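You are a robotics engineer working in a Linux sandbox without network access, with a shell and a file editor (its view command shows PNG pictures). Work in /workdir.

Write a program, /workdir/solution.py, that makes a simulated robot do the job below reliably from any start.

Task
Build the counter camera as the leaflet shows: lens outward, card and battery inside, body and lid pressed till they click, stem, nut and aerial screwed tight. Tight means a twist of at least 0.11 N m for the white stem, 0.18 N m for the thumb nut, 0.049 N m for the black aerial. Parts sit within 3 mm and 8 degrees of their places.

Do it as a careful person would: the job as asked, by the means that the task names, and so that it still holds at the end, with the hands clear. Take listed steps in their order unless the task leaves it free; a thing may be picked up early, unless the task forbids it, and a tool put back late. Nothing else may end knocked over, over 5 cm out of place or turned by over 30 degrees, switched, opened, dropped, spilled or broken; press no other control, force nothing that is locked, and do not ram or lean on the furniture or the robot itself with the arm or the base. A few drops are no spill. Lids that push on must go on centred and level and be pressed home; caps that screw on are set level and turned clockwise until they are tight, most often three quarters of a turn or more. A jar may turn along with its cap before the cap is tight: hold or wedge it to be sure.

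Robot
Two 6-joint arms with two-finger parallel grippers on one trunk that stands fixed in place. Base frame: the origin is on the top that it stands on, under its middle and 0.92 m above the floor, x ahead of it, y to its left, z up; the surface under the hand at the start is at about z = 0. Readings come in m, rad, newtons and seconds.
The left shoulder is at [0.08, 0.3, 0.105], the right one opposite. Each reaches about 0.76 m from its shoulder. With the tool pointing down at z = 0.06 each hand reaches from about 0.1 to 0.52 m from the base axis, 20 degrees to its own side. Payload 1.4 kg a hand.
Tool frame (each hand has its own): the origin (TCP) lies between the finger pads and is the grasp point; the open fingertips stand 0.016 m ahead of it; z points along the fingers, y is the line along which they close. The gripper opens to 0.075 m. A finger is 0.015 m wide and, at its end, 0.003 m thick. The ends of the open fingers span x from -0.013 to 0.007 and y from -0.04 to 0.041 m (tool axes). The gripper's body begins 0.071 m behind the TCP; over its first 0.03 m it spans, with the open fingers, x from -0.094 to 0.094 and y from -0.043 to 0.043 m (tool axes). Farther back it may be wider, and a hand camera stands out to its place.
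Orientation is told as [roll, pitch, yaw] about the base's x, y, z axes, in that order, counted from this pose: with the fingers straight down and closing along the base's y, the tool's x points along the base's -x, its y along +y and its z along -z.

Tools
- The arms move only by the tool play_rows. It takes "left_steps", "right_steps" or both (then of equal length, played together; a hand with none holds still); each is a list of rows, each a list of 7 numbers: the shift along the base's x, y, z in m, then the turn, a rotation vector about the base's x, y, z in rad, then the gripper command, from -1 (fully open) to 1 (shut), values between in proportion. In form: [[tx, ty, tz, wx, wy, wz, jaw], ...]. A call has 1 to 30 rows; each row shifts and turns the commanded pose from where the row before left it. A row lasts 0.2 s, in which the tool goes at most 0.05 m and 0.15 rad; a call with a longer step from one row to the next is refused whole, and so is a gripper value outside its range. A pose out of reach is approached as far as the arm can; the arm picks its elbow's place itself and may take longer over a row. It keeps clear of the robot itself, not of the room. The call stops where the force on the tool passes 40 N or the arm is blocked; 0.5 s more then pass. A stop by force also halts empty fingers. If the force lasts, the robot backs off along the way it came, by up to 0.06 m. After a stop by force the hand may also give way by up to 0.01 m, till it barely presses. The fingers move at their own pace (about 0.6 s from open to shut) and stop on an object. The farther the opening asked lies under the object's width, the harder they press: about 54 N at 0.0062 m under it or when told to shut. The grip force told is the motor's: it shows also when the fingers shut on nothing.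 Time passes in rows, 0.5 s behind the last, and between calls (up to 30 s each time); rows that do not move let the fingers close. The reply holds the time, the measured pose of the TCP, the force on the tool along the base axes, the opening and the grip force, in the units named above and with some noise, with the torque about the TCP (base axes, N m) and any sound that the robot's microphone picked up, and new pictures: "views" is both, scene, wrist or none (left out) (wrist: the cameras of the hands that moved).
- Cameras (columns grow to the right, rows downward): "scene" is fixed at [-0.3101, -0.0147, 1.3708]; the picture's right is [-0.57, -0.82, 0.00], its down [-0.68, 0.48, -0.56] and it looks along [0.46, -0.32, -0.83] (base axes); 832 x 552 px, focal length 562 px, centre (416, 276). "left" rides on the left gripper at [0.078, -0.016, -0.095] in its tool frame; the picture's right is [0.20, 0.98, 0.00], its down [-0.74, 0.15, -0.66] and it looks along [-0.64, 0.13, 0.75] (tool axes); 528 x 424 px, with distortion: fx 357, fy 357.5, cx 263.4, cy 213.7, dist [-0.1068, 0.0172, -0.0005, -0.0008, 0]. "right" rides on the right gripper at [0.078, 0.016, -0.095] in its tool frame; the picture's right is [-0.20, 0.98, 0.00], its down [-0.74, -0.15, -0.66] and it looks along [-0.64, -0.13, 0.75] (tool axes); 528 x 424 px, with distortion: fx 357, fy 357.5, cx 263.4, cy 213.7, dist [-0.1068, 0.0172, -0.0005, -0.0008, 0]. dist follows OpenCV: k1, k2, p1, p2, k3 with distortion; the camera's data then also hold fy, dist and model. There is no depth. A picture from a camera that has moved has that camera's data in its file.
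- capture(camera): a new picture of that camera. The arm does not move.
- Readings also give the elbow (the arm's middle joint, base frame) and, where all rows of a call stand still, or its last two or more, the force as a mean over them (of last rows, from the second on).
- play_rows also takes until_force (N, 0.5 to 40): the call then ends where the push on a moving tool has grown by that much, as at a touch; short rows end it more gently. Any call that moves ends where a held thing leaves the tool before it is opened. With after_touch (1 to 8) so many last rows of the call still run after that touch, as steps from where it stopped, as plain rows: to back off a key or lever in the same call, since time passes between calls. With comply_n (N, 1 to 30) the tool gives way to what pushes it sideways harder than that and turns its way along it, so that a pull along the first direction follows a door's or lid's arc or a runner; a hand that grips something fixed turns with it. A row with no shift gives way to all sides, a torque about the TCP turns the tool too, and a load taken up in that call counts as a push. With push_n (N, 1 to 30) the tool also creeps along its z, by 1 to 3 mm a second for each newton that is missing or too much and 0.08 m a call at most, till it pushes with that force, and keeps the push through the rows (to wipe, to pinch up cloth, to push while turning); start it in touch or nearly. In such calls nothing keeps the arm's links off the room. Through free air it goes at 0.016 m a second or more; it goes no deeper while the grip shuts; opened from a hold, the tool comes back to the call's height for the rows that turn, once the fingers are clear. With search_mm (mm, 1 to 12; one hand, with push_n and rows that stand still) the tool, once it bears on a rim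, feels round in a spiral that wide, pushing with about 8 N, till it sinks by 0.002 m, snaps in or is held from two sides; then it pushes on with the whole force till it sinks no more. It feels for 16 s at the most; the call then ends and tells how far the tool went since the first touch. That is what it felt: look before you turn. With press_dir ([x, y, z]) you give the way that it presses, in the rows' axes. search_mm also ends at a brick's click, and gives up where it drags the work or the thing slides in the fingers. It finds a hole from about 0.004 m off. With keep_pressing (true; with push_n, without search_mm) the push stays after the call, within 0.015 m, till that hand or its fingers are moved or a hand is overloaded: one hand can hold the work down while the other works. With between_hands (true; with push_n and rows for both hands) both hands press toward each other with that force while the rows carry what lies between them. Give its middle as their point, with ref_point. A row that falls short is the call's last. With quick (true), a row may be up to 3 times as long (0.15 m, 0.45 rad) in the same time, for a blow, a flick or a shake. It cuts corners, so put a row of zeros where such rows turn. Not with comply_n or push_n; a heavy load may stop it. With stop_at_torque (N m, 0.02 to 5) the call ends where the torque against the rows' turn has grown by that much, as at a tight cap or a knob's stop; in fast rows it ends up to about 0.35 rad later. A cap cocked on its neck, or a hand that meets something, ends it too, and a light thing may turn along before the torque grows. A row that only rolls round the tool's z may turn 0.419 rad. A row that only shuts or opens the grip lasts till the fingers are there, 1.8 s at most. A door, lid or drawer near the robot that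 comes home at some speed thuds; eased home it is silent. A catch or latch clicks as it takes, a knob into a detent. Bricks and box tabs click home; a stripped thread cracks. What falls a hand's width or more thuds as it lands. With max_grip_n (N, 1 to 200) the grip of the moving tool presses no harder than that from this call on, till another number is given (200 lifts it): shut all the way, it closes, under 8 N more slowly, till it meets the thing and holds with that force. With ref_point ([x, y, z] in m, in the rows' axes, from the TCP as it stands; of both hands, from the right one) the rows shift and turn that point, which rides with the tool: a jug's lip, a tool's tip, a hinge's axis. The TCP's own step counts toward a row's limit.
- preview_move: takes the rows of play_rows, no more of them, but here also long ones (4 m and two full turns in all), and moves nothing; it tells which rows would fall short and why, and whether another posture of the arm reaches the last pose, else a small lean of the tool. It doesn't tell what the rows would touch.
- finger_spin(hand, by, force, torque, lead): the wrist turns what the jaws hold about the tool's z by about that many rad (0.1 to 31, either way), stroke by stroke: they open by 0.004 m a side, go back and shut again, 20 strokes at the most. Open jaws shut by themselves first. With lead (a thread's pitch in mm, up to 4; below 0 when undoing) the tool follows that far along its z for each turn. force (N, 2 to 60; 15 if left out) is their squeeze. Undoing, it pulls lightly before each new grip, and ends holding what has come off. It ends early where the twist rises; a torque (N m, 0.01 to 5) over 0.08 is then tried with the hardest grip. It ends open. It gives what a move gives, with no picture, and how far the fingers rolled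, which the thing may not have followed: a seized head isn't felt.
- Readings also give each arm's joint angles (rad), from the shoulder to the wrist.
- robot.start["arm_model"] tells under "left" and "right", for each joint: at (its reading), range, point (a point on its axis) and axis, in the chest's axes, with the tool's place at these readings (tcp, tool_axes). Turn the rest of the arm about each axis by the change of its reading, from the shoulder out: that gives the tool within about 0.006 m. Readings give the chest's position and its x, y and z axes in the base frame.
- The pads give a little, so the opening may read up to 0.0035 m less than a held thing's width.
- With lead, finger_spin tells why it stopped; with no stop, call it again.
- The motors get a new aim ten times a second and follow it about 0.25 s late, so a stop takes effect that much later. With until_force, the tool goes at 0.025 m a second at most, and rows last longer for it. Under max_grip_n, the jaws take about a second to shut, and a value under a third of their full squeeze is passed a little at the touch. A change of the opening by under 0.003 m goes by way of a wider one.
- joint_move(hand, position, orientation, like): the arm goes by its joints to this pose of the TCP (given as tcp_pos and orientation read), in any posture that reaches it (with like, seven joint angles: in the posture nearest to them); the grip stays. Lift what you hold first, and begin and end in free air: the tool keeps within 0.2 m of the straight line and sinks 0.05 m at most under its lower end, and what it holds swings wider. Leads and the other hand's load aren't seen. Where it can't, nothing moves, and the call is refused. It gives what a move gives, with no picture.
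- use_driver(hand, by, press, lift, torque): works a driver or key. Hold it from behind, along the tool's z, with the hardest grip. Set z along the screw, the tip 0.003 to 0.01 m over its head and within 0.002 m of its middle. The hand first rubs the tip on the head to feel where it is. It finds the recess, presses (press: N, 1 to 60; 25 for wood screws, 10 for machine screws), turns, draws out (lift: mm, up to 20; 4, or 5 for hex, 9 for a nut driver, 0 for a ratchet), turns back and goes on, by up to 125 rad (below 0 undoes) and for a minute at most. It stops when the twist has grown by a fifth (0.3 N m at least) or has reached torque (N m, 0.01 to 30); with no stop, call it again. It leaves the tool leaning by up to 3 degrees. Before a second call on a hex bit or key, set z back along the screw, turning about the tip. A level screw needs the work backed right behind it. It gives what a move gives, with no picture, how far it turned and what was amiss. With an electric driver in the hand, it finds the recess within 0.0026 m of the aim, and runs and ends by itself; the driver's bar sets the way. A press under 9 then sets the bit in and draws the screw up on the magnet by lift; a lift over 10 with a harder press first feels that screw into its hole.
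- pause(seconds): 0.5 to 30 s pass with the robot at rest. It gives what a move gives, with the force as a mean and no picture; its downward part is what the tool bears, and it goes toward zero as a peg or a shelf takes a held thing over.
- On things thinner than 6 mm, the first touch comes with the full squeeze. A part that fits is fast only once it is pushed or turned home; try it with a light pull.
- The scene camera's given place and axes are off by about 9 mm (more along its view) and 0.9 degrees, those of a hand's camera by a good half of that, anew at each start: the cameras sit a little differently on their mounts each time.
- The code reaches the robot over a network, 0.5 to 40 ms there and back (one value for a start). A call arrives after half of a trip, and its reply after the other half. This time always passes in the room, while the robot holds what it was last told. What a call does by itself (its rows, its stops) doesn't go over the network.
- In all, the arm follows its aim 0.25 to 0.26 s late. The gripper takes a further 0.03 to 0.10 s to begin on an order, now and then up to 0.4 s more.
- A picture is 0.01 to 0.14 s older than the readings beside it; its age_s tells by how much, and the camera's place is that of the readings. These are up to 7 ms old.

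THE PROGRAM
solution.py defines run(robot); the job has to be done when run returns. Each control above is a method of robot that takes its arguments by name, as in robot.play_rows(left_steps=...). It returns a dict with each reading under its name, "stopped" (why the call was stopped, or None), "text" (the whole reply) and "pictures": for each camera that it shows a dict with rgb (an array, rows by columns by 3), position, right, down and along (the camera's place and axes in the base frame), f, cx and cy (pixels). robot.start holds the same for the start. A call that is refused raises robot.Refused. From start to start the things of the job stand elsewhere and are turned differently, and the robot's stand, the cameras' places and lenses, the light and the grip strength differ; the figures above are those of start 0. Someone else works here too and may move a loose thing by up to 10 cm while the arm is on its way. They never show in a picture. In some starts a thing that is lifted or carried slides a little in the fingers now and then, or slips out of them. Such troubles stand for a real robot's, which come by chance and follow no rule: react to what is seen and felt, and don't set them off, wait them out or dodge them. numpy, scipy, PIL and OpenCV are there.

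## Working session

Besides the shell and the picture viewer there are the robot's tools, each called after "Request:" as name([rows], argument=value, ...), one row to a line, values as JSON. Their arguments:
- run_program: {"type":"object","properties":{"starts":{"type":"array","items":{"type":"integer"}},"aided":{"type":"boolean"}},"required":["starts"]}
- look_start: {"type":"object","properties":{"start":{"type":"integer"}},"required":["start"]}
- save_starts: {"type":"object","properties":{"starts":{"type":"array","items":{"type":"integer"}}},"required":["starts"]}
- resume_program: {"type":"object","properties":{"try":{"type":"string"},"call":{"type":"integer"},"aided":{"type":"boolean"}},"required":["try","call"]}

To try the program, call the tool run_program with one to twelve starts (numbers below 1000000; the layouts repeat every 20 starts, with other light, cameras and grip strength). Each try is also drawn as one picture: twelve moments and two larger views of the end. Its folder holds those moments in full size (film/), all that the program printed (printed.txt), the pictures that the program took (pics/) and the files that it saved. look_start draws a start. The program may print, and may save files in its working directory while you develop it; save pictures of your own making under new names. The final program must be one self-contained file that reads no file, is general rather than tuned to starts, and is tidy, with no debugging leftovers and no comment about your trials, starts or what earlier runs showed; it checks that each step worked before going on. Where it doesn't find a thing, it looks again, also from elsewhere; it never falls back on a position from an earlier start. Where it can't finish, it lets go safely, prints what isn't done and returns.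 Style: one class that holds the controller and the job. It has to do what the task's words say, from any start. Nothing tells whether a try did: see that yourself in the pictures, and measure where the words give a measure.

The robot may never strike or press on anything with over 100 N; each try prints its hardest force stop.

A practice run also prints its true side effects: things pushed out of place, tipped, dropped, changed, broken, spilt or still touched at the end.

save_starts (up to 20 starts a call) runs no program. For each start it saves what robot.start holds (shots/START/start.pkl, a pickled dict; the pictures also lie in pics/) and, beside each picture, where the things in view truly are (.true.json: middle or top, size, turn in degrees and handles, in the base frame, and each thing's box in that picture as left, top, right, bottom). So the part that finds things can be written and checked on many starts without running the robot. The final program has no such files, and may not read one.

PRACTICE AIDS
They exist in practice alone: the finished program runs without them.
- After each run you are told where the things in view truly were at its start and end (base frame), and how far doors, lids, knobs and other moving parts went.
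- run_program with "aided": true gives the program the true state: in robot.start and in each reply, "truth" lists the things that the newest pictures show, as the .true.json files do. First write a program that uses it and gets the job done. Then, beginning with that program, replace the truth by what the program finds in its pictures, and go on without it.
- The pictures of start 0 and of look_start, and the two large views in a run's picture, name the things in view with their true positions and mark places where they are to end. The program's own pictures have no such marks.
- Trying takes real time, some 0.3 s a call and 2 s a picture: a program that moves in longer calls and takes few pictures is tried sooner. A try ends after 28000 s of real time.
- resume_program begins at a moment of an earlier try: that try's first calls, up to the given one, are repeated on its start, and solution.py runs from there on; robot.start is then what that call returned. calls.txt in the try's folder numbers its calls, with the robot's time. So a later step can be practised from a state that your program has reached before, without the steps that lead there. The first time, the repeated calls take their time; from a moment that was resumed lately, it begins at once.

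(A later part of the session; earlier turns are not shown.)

```bash
cd /workdir && cat src/a_geometry.py
```

```text
"""Builds the counter camera of the leaflet with two soft arms and their wrist cameras.

One Kalman filter holds what is believed about the arms (base, joint and camera errors) and about
every part. Each picture corrects it by fitting the edges of the parts' shapes and of the fingers.
Lengths are in metres; shapes and the tables that describe them are written in millimetres.
"""
import contextlib
import functools
import itertools
import re
from types import SimpleNamespace as Record

import cv2
import numpy as np
from numpy.linalg import inv, norm, solve
from scipy.sparse.csgraph import shortest_path
from scipy.spatial import ConvexHull
from scipy.spatial.distance import cdist
from scipy.spatial.transform import Rotation

MM = 1e-3
DEG = np.pi / 180
X, Y, Z = np.eye(3)
SIDE = {'left': 1, 'right': -1}
OTHER = {'left': 'right', 'right': 'left'}
JOINTS = [0, 1, 3, 4, 5, 6]
FINGERS_DOWN = np.diag([-1., 1., -1., 1.])
OPEN = 75 * MM
REST = np.array([-.25, -.25, 1.6, 1.2, np.pi / 2, 0])


# ---------------------------------------------------------------- poses

def unit(v):
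    return v / np.maximum(norm(v, axis=-1, keepdims=True), 1e-12)


def pose(shift=(0, 0, 0), turn=(0, 0, 0)):
    """The 4 x 4 poses of shifts and rotation vectors."""
    shift, turn = np.broadcast_arrays(np.asarray(shift, float), np.asarray(turn, float))
    result = np.zeros(shift.shape[:-1] + (4, 4))
    matrices = Rotation.from_rotvec(turn.reshape(-1, 3).copy()).as_matrix()
    result[..., :3, :3] = matrices.reshape(shift.shape + (3,))
    result[..., :3, 3] = shift
    result[..., 3, 3] = 1
    return result


def yawed(angle):
    return pose(turn=np.multiply.outer(angle, Z))


def lifted(height):
    return pose(np.multiply.outer(height, Z))


def from_axes(axes, origin):
    return pose(origin, Rotation.from_matrix(np.transpose(axes)).as_rotvec())


def rotvec(matrices):
    flat = matrices[..., :3, :3].reshape(-1, 3, 3)
    return Rotation.from_matrix(flat).as_rotvec().reshape(matrices.shape[:-2] + (3,))


def gap(start, end):
    """Shift and turn from one pose to another, in the axes of the first."""
    step = inv(start) @ end
    return np.concatenate([step[..., :3, 3], rotvec(step)], -1)


def place(frame, points):
    """Points given in a frame, told in its parent's axes."""
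    return points @ np.swapaxes(frame[..., :3, :3], -1, -2) + frame[..., None, :3, 3]


def skew(v):
    return np.cross(np.eye(3), v)


def adjoint(frame):
    turn = frame[:3, :3]
    return np.block([[turn, skew(frame[:3, 3]) @ turn], [np.zeros((3, 3)), turn]])


def heading(frame):
    return np.arctan2(frame[..., 1, 0], frame[..., 0, 0])


def levelled(frame):
    return pose(frame[:3, 3], heading(frame) * Z)


def wrapped(angle, period=2 * np.pi):
    return (angle + period / 2) % period - period / 2


def spaced(start, end, count):
    return start + np.multiply.outer((np.arange(count) + .5) / count, np.subtract(end, start))


# ---------------------------------------------------------------- shapes
# An edge point is a row: centre of its rounding, tangent, the normals of its two faces, radius of
# the rounding, and for the outline of a rod the side on which it lies.

def edge(start, end, first, second, soft, step=3 * MM):
    count = int(np.clip(round(norm(end - start) / step), 2, 15 + 120 * norm(end - start)))
    inward = soft * (first + second) / (1 + first @ second)
    rest = np.r_[unit(end - start), first, second, soft, 0]
    return [np.r_[point - inward, rest] for point in spaced(start, end, count)]


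def solid(corners, edges, frame=np.eye(4)):
    """A convex piece; without corners it is a hollow, of which only the rim counts."""
    edges = np.reshape(edges, (-1, 14))
    edges[:, :3] = place(frame, edges[:, :3])
    for column in (3, 6, 9):
        edges[:, column:column + 3] = edges[:, column:column + 3] @ frame[:3, :3].T
    planes = np.tile([0, 0, 0, 1. if corners is None else -1.], (18, 1))
    if corners is not None:
        corners = place(frame, np.asarray(corners))
        faces = np.unique(ConvexHull(corners).equations.round(5), axis=0)
        planes[:len(faces)] = faces
    return Record(corners=corners, edges=edges, planes=planes)


def box(x, y, z, soft=0., frame=np.eye(4), hollow=False):
    """A box between the given bounds; a single number stands for plus and minus that."""
    low, high = np.array([(-v, v) if np.isscalar(v) else v for v in (x, y, z)]).T * MM
    middle, half, soft, edges = (low + high) / 2, (high - low) / 2, soft * MM, []
    for along, u, v in itertools.product(range(3), (-1, 1), (-1, 1)):
        first, second = np.eye(3)[(along + 1) % 3] * u, np.eye(3)[(along + 2) % 3] * v
        centre = middle + (first + second) * half
        reach = np.eye(3)[along] * max(half[along] - soft - .5 * MM, .1 * MM)
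        if hollow:
            if first[2] + second[2] <= 0:
                continue
            first, second = (n if n[2] else -n for n in (first, second))
        edges += edge(centre - reach, centre + reach, first, second, soft)
    return solid(None if hollow else list(itertools.product(*zip(low, high))), edges, frame)


def rod(radius, z, soft=0., top=None, rims=(0, 1), frame=np.eye(4), hollow=False):
    """A cylinder or cone along the z axis of a frame."""
    radii, z, soft = np.array([radius, top or radius]) * MM, np.array(z) * MM, soft * MM
    edges = []
    for end in (1,) if hollow else rims:
        up = 2 * end - 1
        for angle in spaced(0, 2 * np.pi, int(np.clip(radius * 2.2, 12, 70))):
            out = np.array([np.cos(angle), np.sin(angle), 0])
            centre = out * (radii[end] - soft) + Z * (z[end] - up * soft)
            edges.append(np.r_[centre, np.cross(Z, out), up * Z, -out if hollow else out, soft, 0])
    if hollow:
        return solid(None, edges, frame)
    count = int(np.clip((z[1] - z[0]) / (2.5 * MM), 3, 20))
    for height, r in spaced(np.array([z[0] + soft, radii[0]]), [z[1] - soft, radii[1]], count):
        edges += [np.r_[Z * height, Z, np.zeros(6), r, side] for side in (-1, 1)]
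    ring = [(np.cos(angle), np.sin(angle)) for angle in spaced(0, 2 * np.pi, 16)]
    corners = [(r * c, r * s, height) for r, height in zip(radii, z) for c, s in ring]
    return solid(corners, edges, frame)


def shape(*solids):
    edges = np.vstack([piece.edges for piece in solids])
    corners = np.vstack([piece.corners for piece in solids if piece.corners is not None])
    planes, size = np.array([piece.planes for piece in solids]), np.ptp(corners, axis=0)
    cloud = corners.min(0) + np.random.default_rng(0).random((int(size.max() * 2e4), 3)) * size
    depth = -(np.c_[cloud, np.ones(len(cloud))] @ np.swapaxes(planes, 1, 2)).max(2)
    inside = np.abs(depth[0]) < 3 * MM if size.max() > .3 else depth.max(0) > 0
    return Record(solids=solids, edges=edges, corners=corners, planes=planes,
                  skin=np.vstack([corners, edges[edges[:, 13] == 0, :3][::2]]),
                  inner=cloud[inside][:50 + int(size.max() / (2 * MM))],
                  owner=np.repeat(range(len(solids)), [len(piece.edges) for piece in solids]),
                  middle=corners.min(0) + size / 2, radius=norm(size) / 2, girth=np.median(size))


# Sections of a finger: z, x of its sloping side, y of its inner and outer face.
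FINGER = np.array([[16, -3.6, 0, 2.6], [8, -12.2, 0, 4.3], [-11.5, -29, .6, 7.6],
                   [-26, -42.5, 1.7, 13.3], [-45, -56.5, 2.6, 21.5], [-71, -62, 3, 29]]) * MM
FINGER_FRONT = 7 * MM


@functools.lru_cache(maxsize=64)
def fingers(width):
    """Both fingers in the tool frame, with points all over them for clearance checks."""
    solids, skin = [], []
    for side in (-1, 1):
        rings = np.array([[(x, side * (width / 2 + y), z) for x, y in
                           ((back, inner), (FINGER_FRONT, inner), (FINGER_FRONT, outer), (back, outer))]
                          for z, back, inner, outer in FINGER])
        for level, (upper, lower) in enumerate(zip(rings, rings[1:])):
            middle, edges = (upper + lower) / 2, []
            for k in range(3 if level < 4 else 0):
                normals = unit(np.cross(lower[k] - upper[k], middle[[k - 1, k + 1]] - middle[k]))
                normals *= np.sign(normals @ (middle[k] - middle.mean(0)))[:, None]
                edges += edge(upper[k], lower[k], *normals, .8 * MM)
            solids.append(solid(np.vstack([upper, lower]), edges))
            for ring in np.linspace(upper, lower, 3, endpoint=False):
                count = 3 + level // 2 * 2
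                skin += [np.linspace(ring[0], ring[1], count), np.linspace(ring[3], ring[2], count)]
    result = shape(*solids)
    result.skin = np.vstack(skin)
    return result


# Balls (x, y, z, radius) that cover the left gripper's body and camera, in its tool frame.
GRIPPER = np.array([(x, y, -84, 15) for x in (-80, -60, -40, -20, 0, 18) for y in (-30, -10, 10, 30)]
                   + [(-44, 0, z, 33) for z in (-110, -135, -160, -185)]
                   + [(-80, 0, -106, 20), (82, -17, -101, 21), (52, -12, -108, 11), (25, -8, -114, 11),
                      (12, -18, -62, 14)]) * MM

LENS = pose((0, -33 * MM, 35.6 * MM), 90 * DEG * X)
BOSS = pose((0, 44.3 * MM, 0))
SHAPES = {
    'foot': shape(rod(62, (0, 13), 2), rod(13.5, (13, 22)), rod(3.4, (22, 34), 1, rims=(1,))),
    'stem': shape(rod(11, (0, 75), .4), rod(2.9, (75, 100.7), .5)),
    'arm': shape(rod(13, (0, 14), frame=BOSS), rod(3, (0, 14), frame=BOSS, hollow=True),
                 box(12, (-2.3, 36), (0, 5.6)), box(24.4, (-57, -2.3), (0, 13.6))),
    'nut': shape(rod(14.7, (3.3, 15)), rod(3, (0, 15), hollow=True), solid(rod(7, (0, 3.3)).corners, [])),
    'body': shape(box(28, (-33, 38.3), (9.3, 61), .5), box(24.4, (-29.3, 12.8), (61, 67)),
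                  box(20, (-20.3, 25.7), (0, 9.3)), box(17.8, (-26, -6.4), (20, 66.3), hollow=True),
                  rod(2.9, (61, 72.5), 1, frame=pose((0, 29.5 * MM, 0))),
                  rod(19.6, (0, 3.3), frame=LENS), rod(9.4, (3.3, 7.4), frame=LENS)),
    'card': shape(box(12, 1, (0, 32))),
    'battery': shape(box(17, 9, (0, 57), 2.1)),
    'lid': shape(box(28, 25, (0, 23), 1.5)),
    'aerial': shape(rod(6.7, (0, 42), rims=(0,)), rod(6.7, (42, 52), top=5.5, rims=()),
                    rod(5.5, (52, 87.3), 1, top=4.2, rims=(1,))),
    'board': shape(box(59.7, 119.7, (0, 8), 1.8),
                   *(box((-55.5, 2), (y - 2.5, y + 2.5), (8, 12.6)) for y in (22.5, -54.7, -80))),
    'block': shape(box(26, 50, (0, 20), .7), box(18.6, (13.3, 34.2), (5, 20), hollow=True)),
    'leaflet': shape(box(210, (0, 297), (-2, 0), frame=pose(-96.5 * MM * Y, 63 * DEG * X)),
                     solid([(x, y, z) for x in (-.21, .21) for y, z in ((-.094, 0), (.0965, 0), (.03, .24))], [])),
}

# The colour of each thing against the counter's, as logarithms of lightness, warmth and greenness, and their spread.
BLUE, GREY = ((.1, -.5, .08), (.7, .17, .15)), ((.3, .12, 0), (.33, .12, .08))
COLOURS = {
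    'leaflet': ((.85, .2, 0), (.45, .2, .1)),
    'board': BLUE,
    'block': BLUE,
    'foot': ((-.42, .16, 0), (.33, .13, .08)),
    'body': ((.7, .2, 0), (.55, .15, .08)),
    'stem': ((.9, .2, 0), (.45, .15, .08)),
    'arm': GREY,
    'lid': GREY,
    'battery': ((0, 1.55, .18), (1.2, .6, .25)),
    'aerial': ((-.75, .08, 0), (.5, .22, .1)),
    'nut': ((-.8, .13, 0), (.45, .17, .1)),
    'card': ((-.2, .8, -.45), (1., .7, .28)),
}
TINTS = np.array([[1 / 3, 1, -.5], [1 / 3, 0, 1], [1 / 3, -1, -.5]], np.float32)

# Room that the arms keep out of: the robot's mast and arm sockets, the counter's back and the goods on the left.
KEEP_OUT = [shape(rod(54, (0, 100)), rod(40, (100, 500), top=105, frame=pose(10 * MM * X))),
            *(shape(rod(45, (0, 130), frame=pose((.06, side * .3, 0)))) for side in (1, -1)),
            shape(box((660, 800), 900, (0, 300))), shape(box((-100, 700), (560, 900), (0, 250)))]
# Room in which things may stand that have not been seen yet: the parts, and the leaflet behind them.
UNEXPLORED = [shape(box((100, 700), 600, (0, 115))),
              shape(solid([(x, y, z) for x, z in ((.46, 0), (.58, .27), (.7, .27), (.7, 0)) for y in (-.31, .31)], []))]
# The low goods on the right, from their near edge on.
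GOODS = shape(box((60, 700), (-600, 0), (0, 55)))


def distances(form, frame, points):
    """How far points are at least from a shape; negative inside it."""
    local = place(inv(frame), points.reshape(-1, 3))
    result = norm(local - form.middle, axis=1) - form.radius
    near = result < 70 * MM
    planes = form.planes.reshape(-1, 4)
    heights = local[near] @ planes[:, :3].T + planes[:, 3]
    result[near] = heights.reshape(-1, *form.planes.shape[:2]).max(2).min(1)
    return result.reshape(points.shape[:-1])


# ---------------------------------------------------------------- pictures

def picture(data):
    """A wrist picture with its lens data and colour gradients."""
    tone = cv2.GaussianBlur(16 * np.sqrt(data['rgb'].astype(np.float32) + 8), (0, 0), .7)
    slopes = [cv2.Sobel(tone, cv2.CV_32F, dx, 1 - dx, scale=1 / 8) for dx in (1, 0)]
    return Record(rgb=data['rgb'], slopes=slopes, ridges=None,
                  tints=np.log(cv2.blur(data['rgb'], (3, 3)) + np.float32(6)) @ TINTS,
                  focal=np.array([data['f'], data['fy']]), centre=np.array([data['cx'], data['cy']]),
                  dist=np.array(data['dist'], float), size=np.array(data['rgb'].shape[1::-1]))


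def project(pic, points):
    """Pixels of points given in the camera's frame."""
    flat = points[..., :2] / np.maximum(points[..., 2:], MM)
    k1, k2, p1, p2, _ = pic.dist
    square = np.minimum((flat ** 2).sum(-1, keepdims=True), 1.8)
    scale = 1 + square * (k1 + square * k2) + 2 * (flat * (p2, p1)).sum(-1, keepdims=True)
    return pic.centre + pic.focal * (flat * scale + square * (p2, p1))


def rays(pic, pixels):
    flat = (np.asarray(pixels, float).reshape(-1, 1, 2) - pic.centre) / pic.focal
    flat = cv2.undistortPoints(flat, np.eye(3), pic.dist)[:, 0]
    return unit(np.c_[flat, np.ones(len(flat))])


def in_view(pic, points, border=4):
    """Which points fall on the picture, above the strip that the gripper's rail covers."""
    pixels = project(pic, points)
    inside = (pixels > border) & (pixels < pic.size * (1, .87) - border)
    return inside.all(-1) & (points[..., 2] > 30 * MM)


def sample(image, pixels):
    grid = pixels.reshape(len(pixels), -1, 2).astype(np.float32)
    values = cv2.remap(image, grid, None, cv2.INTER_LINEAR, borderMode=cv2.BORDER_REPLICATE)
    return values.reshape(pixels.shape[:-1] + (-1,))


def likeness(name, tints):
    """How well tints, told against the counter's, match a thing's colour: 0 to 1."""
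    middle, spread = np.array(COLOURS[name], np.float32)
    return np.exp(-.7 * np.square(np.square((tints - middle) / spread).sum(-1)))


def silhouette(pic, form, frame):
    """The pixels that a shape covers, given its frame in camera axes, with a little to spare."""
    mask = np.zeros(pic.size[::-1], np.uint8)
    for piece in form.solids:
        if piece.corners is not None:
            cloud = place(frame, np.linspace(piece.corners[:, None], piece.corners, 5).reshape(-1, 3))
            cloud = cloud[norm(cloud[:, :2], axis=1) < 1.3 * cloud[:, 2]]
            if len(cloud) > 2:
                cv2.fillConvexPoly(mask, cv2.convexHull(project(pic, cloud).astype(np.int32)), 1)
    return cv2.dilate(mask, np.ones((7, 7))) > 0


def moved_planes(planes, frame, grow):
    result = planes @ inv(frame)
    result[..., 3] -= grow
    return result


def behind_solids(points, planes):
    """For each point and solid: does the solid lie between the origin and the point?"""
    rate = (points @ planes[..., :3].reshape(-1, 3).T).reshape(len(points), *planes.shape[:2])
    rate = np.where(np.abs(rate) < 1e-9, 1e-9, rate)
    cut = -planes[..., 3] / rate
    return np.where(rate < 0, cut, 0).max(-1).clip(0) < np.where(rate > 0, cut, 1).min(-1).clip(None, 1)


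def behind_balls(points, balls):
    way = unit(points)
    along = (way @ balls[:, :3].T).clip(0, norm(points, axis=1)[:, None])
    return (norm(along[..., None] * way[:, None] - balls[:, :3], axis=2) < balls[:, 3]).any(1)


def outline(pic, form, frame, screen=None):
    """The edge points of a shape that show, given its frame and what screens it in camera axes."""
    centre, tangent, first, second = np.split(form.edges[:, :12], 4, axis=1)
    radius, side = form.edges[:, 12:13], form.edges[:, 13]
    sight = inv(frame)[:3, 3] - centre
    facing = np.array([(normal * unit(sight)).sum(1) for normal in (first, second)])
    rim = (side != 0) | (facing.min(0) < .06)
    across = unit(np.cross(tangent, sight))
    toward = np.cross(across, tangent)
    across *= np.where(side != 0, side, np.sign((across * (first + second)).sum(1) + 1e-12))[:, None]
    lean = radius / np.maximum((toward * sight).sum(1, keepdims=True), radius + 1e-6)
    graze = across * np.sqrt(1 - lean ** 2) + toward * lean
    local = centre + radius * np.where(rim[:, None], graze, unit(first + second))
    points = place(frame, local)
    kept = np.flatnonzero(((side != 0) | (facing.max(0) > .06)) & in_view(pic, points))
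    own = behind_solids(points[kept], moved_planes(form.planes, frame, -.4 * MM))
    own[np.arange(len(kept)), form.owner[kept]] = False
    kept = kept[~own.any(1)]
    if screen is not None:
        hidden = behind_solids(points[kept], screen.planes).any(1) | behind_balls(points[kept], screen.balls)
        kept = kept[~hidden]
    local, points, pixels = local[kept], points[kept], project(pic, points[kept])
    flow = np.stack([project(pic, points + 1e-5 * axis) - pixels for axis in frame[:3, :3].T], -1) / 1e-5
    normal = unit((flow @ tangent[kept, :, None])[:, ::-1, 0] * (1, -1))
    normal *= np.sign((normal * (flow @ across[kept, :, None])[..., 0]).sum(1))[:, None]
    flow = np.concatenate([flow, np.cross(local[:, None], flow)], -1)
    return Record(index=kept, local=local, tangent=tangent[kept], pixels=pixels, normal=normal, rim=rim[kept], flow=flow,
                  rows=(normal[:, None] @ flow)[:, 0])


def edge_candidates(pic, seen, reach):
    """Offsets and weights of the picture's edges along the normal of each edge point."""
    offsets = np.arange(-reach - .5, reach + .6, .5)
    normal = seen.normal[:, None]
    along = normal[..., ::-1] * (1, -1)
    line = seen.pixels[:, None] + offsets[:, None] * normal
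    dx, dy = (sum(sample(slope, line + k * along) for k in (-1.5, 0, 1.5)) / 3 for slope in pic.slopes)
    strength, astray = (norm(dx * way[..., :1] + dy * way[..., 1:], axis=-1) for way in (normal, along))
    before, here, after = strength[:, :-2], strength[:, 1:-1], strength[:, 2:]
    peak = (here >= before) & (here > after) & (here > 2) & (here > 1.6 * astray[:, 1:-1])
    refined = offsets[1:-1] + .25 * (before - after) / np.minimum(before - 2 * here + after, -1e-6)
    return np.where(peak, refined, 0), peak * (np.minimum(here, 20) / 20) ** .8


def best_shift(pic, pixels, directions, weights, spread):
    """The shift in the picture, likely under a 2 x 2 covariance, at which an outline fits best."""
    pad = 64
    if pic.ridges is None:
        pic.ridges = []
        for angle in np.arange(8) * np.pi / 8:
            c, s, (dx, dy) = np.float32(np.cos(angle)), np.float32(np.sin(angle)), pic.slopes
            ridge = (norm(c * dx + s * dy, axis=2) - norm(c * dy - s * dx, axis=2) - .7).clip(0, 5) / 5
            pic.ridges.append(np.pad(cv2.GaussianBlur(cv2.dilate(ridge, np.ones((3, 3))), (0, 0), 1.2), pad))
    span = int(min(3.5 * np.sqrt(spread.diagonal().max()) + 2, pad))
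    bins = np.round(np.arctan2(directions[:, 0], -directions[:, 1]) * 8 / np.pi).astype(int) % 8
    score = np.zeros((2 * span + 1, 2 * span + 1), np.float32)
    for (u, v), k, weight in zip(pixels.clip(0, pic.size - 1).round().astype(int) + pad, bins, weights.tolist()):
        score += weight * pic.ridges[k][v - span:v + span + 1, u - span:u + span + 1]
    shifts = np.stack(np.meshgrid(*[np.arange(-span, span + 1)] * 2), -1)
    score = score / weights.sum() - .012 * ((shifts @ inv(spread + 4 * np.eye(2))) * shifts).sum(-1)
    best = np.unravel_index(score.argmax(), score.shape)
    return shifts[best], score[best]


def slide(pic, form, frame, spread, screen):
    """Moves and turns an uncertain shape to where its outline fits best as a whole."""
    seen = outline(pic, form, frame, screen)
    if len(seen.index) < 12:
        return None
    flow = seen.flow.mean(0)
    blur = flow @ spread @ flow.T
    gain = spread @ flow.T @ inv(blur + 2 * np.eye(2))
    sizes, axes = np.linalg.eigh(spread - gain @ flow @ spread)
    root = axes * np.sqrt(sizes.clip(0))
    _, warps, ways = np.linalg.svd(seen.rows @ root / np.sqrt(len(seen.rows)), full_matrices=False)
    if blur.trace() < 4 and warps[0] < 1.2:
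        return Record(frame=frame, spread=spread, score=0)
    counts = np.minimum(np.floor(warps / 1.2), (5, 3, 1, 0, 0, 0)).astype(int)
    grid = np.array(list(itertools.product(*(np.arange(-n, n + 1) * 2.6 / (n + .5) for n in counts))))
    root, few, found = root @ ways.T, slice(None, None, len(seen.rows) // 120 + 1), []
    for point in grid[norm(grid, axis=1) < 2.7]:
        trial = frame @ pose(*np.split(root @ point, 2))
        pixels, ahead = (project(pic, place(trial, seen.local[few] + k * MM * seen.tangent[few])) for k in (0, 1))
        shift, score = best_shift(pic, pixels, ahead - pixels, np.where(seen.rim[few], 1., .5), blur)
        found.append((score - .012 * point @ point, trial @ pose(*np.split(gain @ shift, 2))))
    score, frame = max(found, key=lambda pair: pair[0])
    root = root / (counts + 1)
    return Record(frame=frame, spread=root @ root.T, score=score)


def align(pic, form, expected, spread, screen, start=None):
    """Fits a shape's pose in the camera's frame to the picture's edges, given a prior on it."""
    start = start or slide(pic, form, expected, spread, screen)
    if start is None:
        return None
    frame, prior, blur = start.frame, inv(spread + 1e-10 * np.eye(6)), None
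    for _ in range(3):
        seen = outline(pic, form, frame, screen)
        if len(seen.index) < 12:
            return None
        if blur is None:
            blur = np.sqrt(((seen.rows @ start.spread) * seen.rows).sum(1)).clip(0, 5)[:, None]
        blur = np.full((len(seen.index), 1), blur.mean()) if len(blur) != len(seen.index) else blur
        offsets, weights = edge_candidates(pic, seen, np.ceil(2.5 + 2 * blur.max()))
        known, step = gap(expected, frame), np.zeros(6)
        for _ in range(5):
            width = .8 + blur
            miss = offsets - (seen.rows @ step)[:, None]
            share = weights * np.exp(-.5 * (miss / width) ** 2)
            share /= share.sum(1, keepdims=True) + .06
            trust = np.where(seen.rim, 1., .35) / (.8 * width[:, 0]) ** 2
            information = seen.rows.T @ (seen.rows * (trust * share.sum(1))[:, None])
            pull = seen.rows.T @ (trust * (share * offsets).sum(1))
            step = solve(information + prior, pull - prior @ known)
            blur = blur * .72
        frame = frame @ pose(step[:3], step[3:])
    hits = ((np.abs(miss) < 1.1) & (weights > 0)).any(1)
    count = np.where(seen.rim, 1., .3)
    return Record(frame=frame, information=information, pull=pull - information @ step, seen=seen, hits=hits,
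                  quality=hits @ count / count.sum(), count=count.sum())
```

```bash
cd /workdir && cat src/b_belief.py
```

```text
# ---------------------------------------------------------------- the controller and the job

# Standard deviations of a pose: x, y, z in mm, then the turns about them in mrad.
ON_COUNTER = (15, 15, .3, 2, 2, 150)
IN_HAND = (.8, .3, .8, 15, 40, 40)
SHAPE_ERROR = (.2, .2, .2, 4, 4, 4)
# Joint errors in mrad: fixed offsets, give under gravity (per N m), and what changes with posture.
JOINT_OFFSET = (10, 12, 12, 35, 35, 35)
JOINT_GIVE = ((.8, 1, 4, 8), (1, 1.5, 3, 6))
JOINT_WOBBLE = np.array([2.4, 1.5, 1.8, 2.5, 2.5, 2.5])
# How hard the joints pull toward their command, in N m per rad.
STIFFNESS = np.array([80, 80, 80, 40, 10, 10])

COUNTER = np.stack(np.meshgrid(np.arange(.07, .6, .02), np.arange(-.32, .5, .02), [0]), -1).reshape(-1, 3)
# What share of a thing's outline has to fit for it to be recognised.
RECOGNISED = .7
# What share of a thing has to show for it to be recognised, where that is less than usual.
LEAST_SHOWN = {'leaflet': .15, 'board': .55, 'card': .35}
# In how many turns a thing looks much the same at first sight.
LOOK_ALIKES = {'board': 2, 'block': 2, 'body': 8, 'lid': 4, 'arm': 2, 'battery': 4, 'card': 4}
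# Things of one colour, of which one may be taken for the other.
RIVALS = {'arm': 'lid', 'lid': 'arm'}

HOVER, GAPE = 15 * MM, 5 * MM
PAD, TIP = np.array([[1, 0, 11], [1.7, 0, 16]]) * MM
PITCHES = np.array([0, 10, 20, 30, 40]) * DEG
LOW_PITCHES = np.array([50, 60, 70]) * DEG
# How far a held part may sink in the fingers without touching anything on its way.
SAG = 20 * MM
ALL_ROUND = [(yaw, None) for yaw in range(0, 360, 15)]
# For each part: where the pads take it (mm), the yaws of the tool with the width between the pads,
# its width if it is round, and the squeeze in N.
GRIPS = {
    'stem': Record(at=(0, 0, 60), ways=ALL_ROUND, width=22, squeeze=30),
    'arm': Record(at=(0, 44.3, 10), ways=[(side + yaw, None) for side in (90, 270) for yaw in (-30, -15, 0, 15, 30)],
                  width=26, squeeze=40),
    'nut': Record(at=(0, 0, 10), ways=ALL_ROUND, width=29, squeeze=30),
    'body': Record(at=(0, 2.7, 42), ways=[(90, 56), (270, 56)], squeeze=45),
    'card': Record(at=(0, 0, 28), ways=[(0, 2), (180, 2), (90, 24), (270, 24)], squeeze=20),
    'battery': Record(at=(0, 0, 52), ways=[(0, 18), (180, 18), (90, 34), (270, 34)], squeeze=30),
    'lid': Record(at=(0, 0, 13), ways=[(0, 50), (180, 50), (90, 56), (270, 56)], squeeze=40),
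    'aerial': Record(at=(0, 0, 36), ways=ALL_ROUND, width=13.4, squeeze=20),
}
# For each part, in the leaflet's order: what it goes on and where it sits there (mm), how much
# higher it is as it enters, and by how many degrees it can turn and still be the same.
SEATS = {
    'stem': Record(on='foot', at=(0, 0, 22.2), hover=27, entry=12, drop=4, period=15),
    'arm': Record(on='stem', at=(0, -44.3, 75), hover=40, entry=26, drop=0, period=360),
    'nut': Record(on='stem', at=(0, 0, 89), hover=27, entry=12, drop=4, period=15),
    'body': Record(on='arm', at=(0, -32.35, 5.8), hover=24, entry=8, drop=0, period=360),
    'card': Record(on='body', at=(0, 5.7, 47), hover=35, entry=20, drop=1.5, period=180),
    'battery': Record(on='body', at=(0, -16.2, 22.5), hover=59.5, entry=44.5, drop=2, period=180),
    'lid': Record(on='body', at=(0, -8.25, 61), hover=28, entry=6, drop=2, period=180),
    'aerial': Record(on='body', at=(0, 29.5, 61), hover=27, entry=11.5, drop=4, period=15),
}
# For each screwed part: the twist that ends a stroke, well over what counts as tight, and the squeeze at which
# the pads slip a little above that.
THREADS = {
    'stem': Record(twist=.18, squeeze=18),
    'nut': Record(twist=.27, squeeze=22),
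    'aerial': Record(twist=.1, squeeze=14),
}
LATCHED = ('body', 'lid')


def require(condition, complaint):
    """Breaks off a step that did not work."""
    if not condition:
        raise RuntimeError(complaint)


def noise(deviation, about=np.eye(4)):
    """The covariance of independent errors; those of a pose may be told in another frame that rides with it."""
    result = np.diag(np.square(np.multiply(deviation, MM)))
    return adjoint(about) @ result @ adjoint(about).T if len(result) == 6 else result


@functools.lru_cache(maxsize=None)
def grips(name):
    """All ways to hold a part: tool poses in its frame, with their widths, yaws, pitches and drawbacks."""
    table = GRIPS[name]
    leans = np.r_[PITCHES, LOW_PITCHES] if name == 'nut' else PITCHES
    yaws, widths, pitches = np.array([(yaw * DEG, (width or table.width) * MM, pitch)
                                      for pitch in leans for yaw, width in table.ways]).T
    tools = pose(np.multiply(table.at, MM)) @ pointing(yaws, pitches) @ pose(-PAD)
    costs = .4 * pitches + .5 * (widths > 5 * widths.min())
    return Record(tools=tools, widths=widths, yaws=yaws, pitches=pitches, costs=costs)


def pointing(yaws, pitches):
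    """Orientations of a tool that points down, leaning toward its camera by the pitches."""
    return yawed(yaws) @ pose(turn=np.outer(-pitches, Y)) @ FINGERS_DOWN


class CameraBuilder:
    """Looks at the parts, plans for both arms and puts the camera together."""

    def __init__(self, robot):
        self.robot, self.reply = robot, robot.start
        self.value, self.slot, self.parent, self.cov = {}, {}, {}, np.zeros((0, 0))
        self.arms = {hand: self.new_arm(hand) for hand in SIDE}
        self.known, self.trust, self.mounted = [], dict.fromkeys(SHAPES, 0), ['foot']
        self.zones = [(zone, np.eye(4)) for zone in KEEP_OUT + UNEXPLORED]
        self.latches, self.bearings, self.done = 0, [], []
        self.random = np.random.default_rng(0)
        self.lens = picture(robot.start['pictures']['left'])
        for name in SHAPES:
            self.add_block(name, np.eye(4), ON_COUNTER)

    # ------------------------------------------------------------ arms

    def new_arm(self, hand):
        start = self.robot.start
        model, chest = start['arm_model'][hand], np.array(start['chest position'])
        points, axes = np.array(model['point'])[JOINTS] + chest, unit(np.array(model['axis'])[JOINTS])
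        screws = np.zeros((6, 4, 4))
        for screw, point, axis in zip(screws, points, axes):
            screw[:3] = np.c_[skew(axis), np.cross(point, axis)]
        tool = from_axes(model['tool_axes'], model['tcp'] + chest)
        wrist = place(tool, np.array([[-44, 0, -166]]) * MM)[0]
        ridge = unit(np.cross(points[3] - points[2], axes[2]))
        ridge *= np.sign(ridge[2]) * 45 * MM
        balls = [(1, p, 45) for p in np.linspace(points[1], points[2], 6)[3:]]
        balls += [(2, p, 42) for p in np.linspace(points[2] + ridge, points[3], 7)]
        balls += [(3, points[4] + 15 * MM * unit(points[4] - wrist), 40), (3, (points[3] + points[4]) / 2, 40)]
        balls += [(5, p, r / MM) for p, r in zip(place(tool, GRIPPER[:, :3] * (1, SIDE[hand], 1)), GRIPPER[:, 3])]
        masses = [(points[1] + points[2]) / 2, (points[2] + points[3]) / 2, (points[3] + points[4]) / 2,
                  points[5], tool[:3, 3] - .1 * tool[:3, 2]]
        view = start['pictures'][hand]
        camera = from_axes([view['right'], view['down'], view['along']], view['position'])
        self.add_block((hand, 'base'), pose(points[0]), (6, 6, 6, 12, 15, 8))
        self.add_block((hand, 'joints'), np.r_[np.zeros(6), JOINT_GIVE[0], np.zeros(6)] * MM,
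                       np.r_[JOINT_OFFSET, JOINT_GIVE[1], JOINT_WOBBLE])
        self.add_block((hand, 'camera'), inv(self.read_pose(hand)) @ camera, (4.5, 4.5, 4.5, 10, 10, 10))
        self.parent[hand, 'camera'] = hand
        home = np.array(model['at'])[JOINTS]
        return Record(home=home, limits=np.array(model['range'])[JOINTS].T, points=points, axes=axes,
                      screws=screws, tool=tool, masses=np.array(masses), q=home, way=np.zeros(6),
                      links=[link for link, _, _ in balls], centres=np.array([p for _, p, _ in balls]),
                      radii=np.array([r for _, _, r in balls]) * MM, aim=self.read_pose(hand),
                      trim=np.zeros(6), tied=False, counter_tints=[], jaw=OPEN, width=start[hand + '_width'],
                      holds=None, claim=np.zeros((0, 6)))

    def read_pose(self, hand):
        turn = Rotation.from_euler('xyz', self.reply[hand + '_orientation']).as_rotvec()
        return pose(self.reply[hand + '_tcp_pos'], turn) @ FINGERS_DOWN

    def chain(self, hand, q):
        """The links' motions from the home posture, and the joints' screw axes, for an ideal arm."""
        arm = self.arms[hand]
        angle = (q - arm.home)[..., None, None]
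        links = np.eye(4) + np.sin(angle) * arm.screws + (1 - np.cos(angle)) * (arm.screws @ arm.screws)
        for k in range(1, 6):
            links[..., k, :, :] = links[..., k - 1, :, :] @ links[..., k, :, :]
        axes = (links[..., :3, :3] @ arm.axes[..., None])[..., 0]
        points = place(links, arm.points[:, None])[..., 0, :]
        return Record(links=links, axes=axes, points=points, tool=links[..., 5, :, :] @ arm.tool)

    def ideal_joints(self, hand, targets, q, rounds=20):
        """Joint angles near q that bring an ideal arm to the targets, and whether they do."""
        low, high = self.arms[hand].limits
        q = np.broadcast_to(q, targets.shape[:-2] + (6,))
        for _ in range(rounds):
            now = self.chain(hand, q)
            turn = rotvec(targets[..., :3, :3] @ np.swapaxes(now.tool[..., :3, :3], -1, -2))
            error = np.concatenate([targets[..., :3, 3] - now.tool[..., :3, 3], .2 * turn], -1)
            if np.abs(error).max() < 1e-6:
                break
            rates = np.concatenate([np.cross(now.axes, now.tool[..., None, :3, 3] - now.points), .2 * now.axes], -1)
            step = solve(rates @ np.swapaxes(rates, -1, -2) + 2e-5 * np.eye(6), rates @ error[..., None])[..., 0]
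            q = (q + step / np.maximum(np.abs(step).max(-1, keepdims=True) / .5, 1)).clip(low - .15, high + .15)
        return q, np.abs(error).max(-1) < 2e-4

    def joint_error(self, hand, q):
        """How far the joints truly are from their readings, and how that hangs on the belief."""
        arm, now = self.arms[hand], self.chain(hand, q)
        centres = place(now.links[..., 1:, :, :], arm.masses[:, None])[..., 0, :]
        basis = np.zeros(np.shape(q) + (16,))
        basis[..., :6] = basis[..., 10:] = np.eye(6)
        weights = 9.81 * np.array([1.5, 1., .47, .4, .7])
        for k in range(1, 5):
            lever = centres[..., k - 1:, :] - now.points[..., k:k + 1, :]
            basis[..., k, 5 + k] = -np.cross(now.axes[..., k:k + 1, :], lever)[..., 2] @ weights[k - 1:]
        return basis @ self.value[hand, 'joints'] - (2.2 * MM * arm.way[0], 0, 0, 0, 0, 0), basis

    def base_error(self, hand):
        return self.value[hand, 'base'] @ pose(-self.arms[hand].points[0])

    def posture(self, hand, q):
        """Where the tool and the balls that cover the arm truly are at the readings q."""
        arm, base = self.arms[hand], self.base_error(hand)
        now = self.chain(hand, q + self.joint_error(hand, q)[0])
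        balls = place(base @ now.links[..., arm.links, :, :], arm.centres[:, None])[..., 0, :]
        return base @ now.tool, balls

    def joints_for(self, hand, targets, near=None):
        """The readings at which the tool truly is at the targets, and their room to the limits."""
        arm = self.arms[hand]
        if near is None:
            near = np.tile(arm.home, targets.shape[:-2] + (1,))
            out = targets[..., :3, 3] - .166 * targets[..., :3, 2] - .044 * targets[..., :3, 0] - arm.points[0]
            near[..., 0] = arm.axes[0, 2] * np.arctan2(out[..., 1], out[..., 0])
        q, reached = self.ideal_joints(hand, inv(self.base_error(hand)) @ targets, near)
        q = q - self.joint_error(hand, q - self.joint_error(hand, q)[0])[0]
        return q, np.where(reached, np.minimum(q - arm.limits[0], arm.limits[1] - q).min(-1), -1)

    def take_readings(self, reply):
        self.reply = reply
        for hand, arm in self.arms.items():
            told = np.array(reply[hand + '_joint angles'])[JOINTS]
            q = self.ideal_joints(hand, self.read_pose(hand), told)[0]
            moved = q - arm.q
            arm.way = (arm.way + moved / 4e-3).clip(-1, 1)
            arm.q, arm.width = q, reply[hand + '_width']
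            kept = np.exp(-np.minimum(norm(moved) / .6 + (norm(moved) > MM) * np.array([.4, .05, .05, .1, .1, .1]), 5))
            wobble = np.arange(self.slot[hand, 'joints'].stop - 6, self.slot[hand, 'joints'].stop)
            self.value[hand, 'joints'][10:] *= kept
            self.cov[wobble] *= kept[:, None]
            self.cov[:, wobble] *= kept
            self.cov[wobble, wobble] += (1 - kept ** 2) * (JOINT_WOBBLE * MM) ** 2

    # ------------------------------------------------------------ belief

    def add_block(self, name, value, deviation):
        size = len(self.cov)
        self.value[name], self.parent[name] = value, None
        self.slot[name] = slice(size, size + len(deviation))
        self.cov = np.pad(self.cov, (0, len(deviation)))
        self.loosen(name, deviation)

    def loosen(self, name, deviation, about=np.eye(4)):
        self.cov[self.slot[name], self.slot[name]] += noise(deviation, about)

    def believe(self, name, parent, relative, deviation, about=np.eye(4)):
        """Forgets what was known of a thing and takes it to be at a pose in its parent's frame."""
        self.parent[name], self.value[name] = parent, relative
        self.cov[self.slot[name]] = self.cov[:, self.slot[name]] = 0
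        self.loosen(name, deviation, about)
        if name not in self.known:
            self.known.append(name)

    def locate(self, name):
        """A frame's pose, and how its twist in base axes hangs on the errors of the belief."""
        rates = np.zeros((6, len(self.cov)))
        if name is None:
            return np.eye(4), rates
        if name in SIDE:
            q, base = self.arms[name].q, self.base_error(name)
            error, basis = self.joint_error(name, q)
            now = self.chain(name, q + error)
            screws = np.c_[np.cross(now.points, now.axes), now.axes].T
            rates[:, self.slot[name, 'base']] = adjoint(self.value[name, 'base'])
            rates[:, self.slot[name, 'joints']] = adjoint(base) @ screws @ basis
            return base @ now.tool, rates
        frame, rates = self.locate(self.parent[name])
        frame = frame @ self.value[name]
        rates[:, self.slot[name]] += adjoint(frame)
        return frame, rates

    def root(self, name):
        """The thing that stands on the counter and carries this one."""
        return self.root(self.parent[name]) if self.parent.get(name) in SHAPES else name

    def where(self, name):
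        return self.locate(name)[0]

    def relation(self, name, viewer):
        """A frame's pose in another, and how its twist in its own axes hangs on the errors."""
        (frame, rates), (origin, origin_rates) = self.locate(name), self.locate(viewer)
        return inv(origin) @ frame, adjoint(inv(frame)) @ (rates - origin_rates)

    def doubt(self, name, viewer=None):
        rates = self.relation(name, viewer)[1]
        return rates @ self.cov @ rates.T

    def hand_over(self, name, parent):
        """Lets a thing ride with another frame from now on, without changing what is known of it."""
        relative, rates = self.relation(name, parent)
        change = np.eye(len(self.cov))
        change[self.slot[name]] = rates
        self.cov = change @ self.cov @ change.T
        self.parent[name], self.value[name] = parent, relative

    def correct(self, name, viewer, frame, information, pull=np.zeros(6)):
        """Takes in a measurement of a frame's pose in another, given in information form."""
        before, step = dict(self.value), np.zeros(len(self.cov))
        for _ in range(2):
            expected, rates = self.relation(name, viewer)
            gain = self.cov @ rates.T @ inv(np.eye(6) + information @ rates @ self.cov @ rates.T)
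            step = gain @ (pull + information @ (rates @ step - gap(frame, expected)))
            for key, value in before.items():
                part = step[self.slot[key]]
                self.value[key] = value + part if value.ndim == 1 else value @ pose(part[:3], part[3:])
        self.cov = self.cov - gain @ information @ rates @ self.cov
        self.cov = (self.cov + self.cov.T) / 2

    # ------------------------------------------------------------ seeing

    def form(self, name):
        return fingers(round(self.arms[name].width, 4)) if name in SIDE else SHAPES[name]

    def screens(self, hand):
        """All that may hide something from a hand's camera, in that camera's frame."""
        back = inv(self.where((hand, 'camera')))
        planes = {name: moved_planes(self.form(name).planes, back @ self.where(name), grow * MM)
                  for name, grow in [(hand, .7), (OTHER[hand], 1.5)] + [(name, -.4) for name in self.known]}
        other = self.arms[OTHER[hand]]
        return planes, np.c_[place(back, self.posture(OTHER[hand], other.q)[1]), other.radii]

    @staticmethod
    def screen_for(name, screens):
        return Record(planes=np.vstack([p for key, p in screens[0].items() if key != name]), balls=screens[1])

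    def slack(self, name):
        """How far a thing may have shifted unseen, as a covariance: in the fingers, on its seat or on the counter."""
        if self.parent[name] in SIDE:
            return noise((3.5, .6, 5, 30, 140, 140), inv(self.value[name]) @ pose(PAD))
        if name in self.mounted[1:]:
            return noise((.3, .3, 2, 60, 40, 150), BOSS) if name == 'arm' else noise((.3, .3, 4, 15, 15, 10))
        return noise((6, 6, 2, 80, 80, 120) if name == 'arm' else (6, 6, .3, 2, 2, 120))

    def fit(self, name, hand, pic, screens, slack=0., frame=None):
        """Fits a thing to a picture, starting from the belief or from a supposed pose, and judges the fit."""
        form = self.form(name)
        expected, rates = self.relation(name if frame is None else None, (hand, 'camera'))
        if frame is not None:
            expected, rates = expected @ frame, adjoint(inv(frame)) @ rates
        spread = rates @ self.cov @ rates.T + slack
        fit = align(pic, form, expected, spread, self.screen_for(name, screens))
        if fit is not None:
            depth = np.r_[(inv(expected)[:3, 3] - form.middle) * .3 * MM / form.girth, 0, 0, 0]
            fit.error = noise(SHAPE_ERROR, pose(form.middle)) + np.outer(depth, depth)
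            shift = gap(expected, fit.frame)
            fit.surprise = shift @ solve(spread + fit.error, shift)
            fit.good = fit.quality > .52 + 3 / fit.count and fit.surprise < 25 + 200 * max(fit.quality - .65, 0)
            fit.wide = spread[:3, :3].trace() > (3 * MM) ** 2
        return fit

    def absorb(self, name, hand, fit):
        """Corrects the belief by a fit, trusting it no further than the shapes are exact."""
        damping = inv(np.eye(6) + fit.information @ fit.error)
        self.correct(name, (hand, 'camera'), fit.frame, damping @ fit.information, damping @ fit.pull)

    def study(self, hand, pic):
        """Fits the fingers and every known thing to a picture; returns the fits by name."""
        arm, fits, screens = self.arms[hand], {}, self.screens(hand)
        distance = {name: norm(self.relation(name, (hand, 'camera'))[0][:3, 3]) for name in self.known}
        names = sorted((name for name in self.known if distance[name] < .5),
                       key=lambda name: (self.trust[name] < 2, -np.sqrt(len(SHAPES[name].edges)) / distance[name]))
        for name in [hand] * (arm.width > 20 * MM and not arm.holds) + names:
            fit = self.fit(name, hand, pic, screens)
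            if fit is None:
                continue
            scales = (1, 3) if self.parent.get(name) in SIDE else (1,) * (name not in (hand, 'leaflet'))
            for scale in scales:
                if fit.count > 20 and (fit.quality < .7 or fit.surprise > 20):
                    slack = scale ** 2 * self.slack(name)
                    second = self.fit(name, hand, pic, screens, slack)
                    needed = max(.6 + 4 / fit.count, fit.quality + (.1 if fit.surprise < 20 else -.03))
                    if second is not None and second.good and second.quality > needed and second.count > .7 * fit.count:
                        self.cov[self.slot[name], self.slot[name]] += slack
                        fit = second
                        break
            fits[name] = fit
            if fit.good:
                self.absorb(name, hand, fit)
                screens = self.screens(hand) if fit.wide else screens
        self.balance(hand, pic, screens)
        self.review(hand, pic, fits, screens)
        return fits
```

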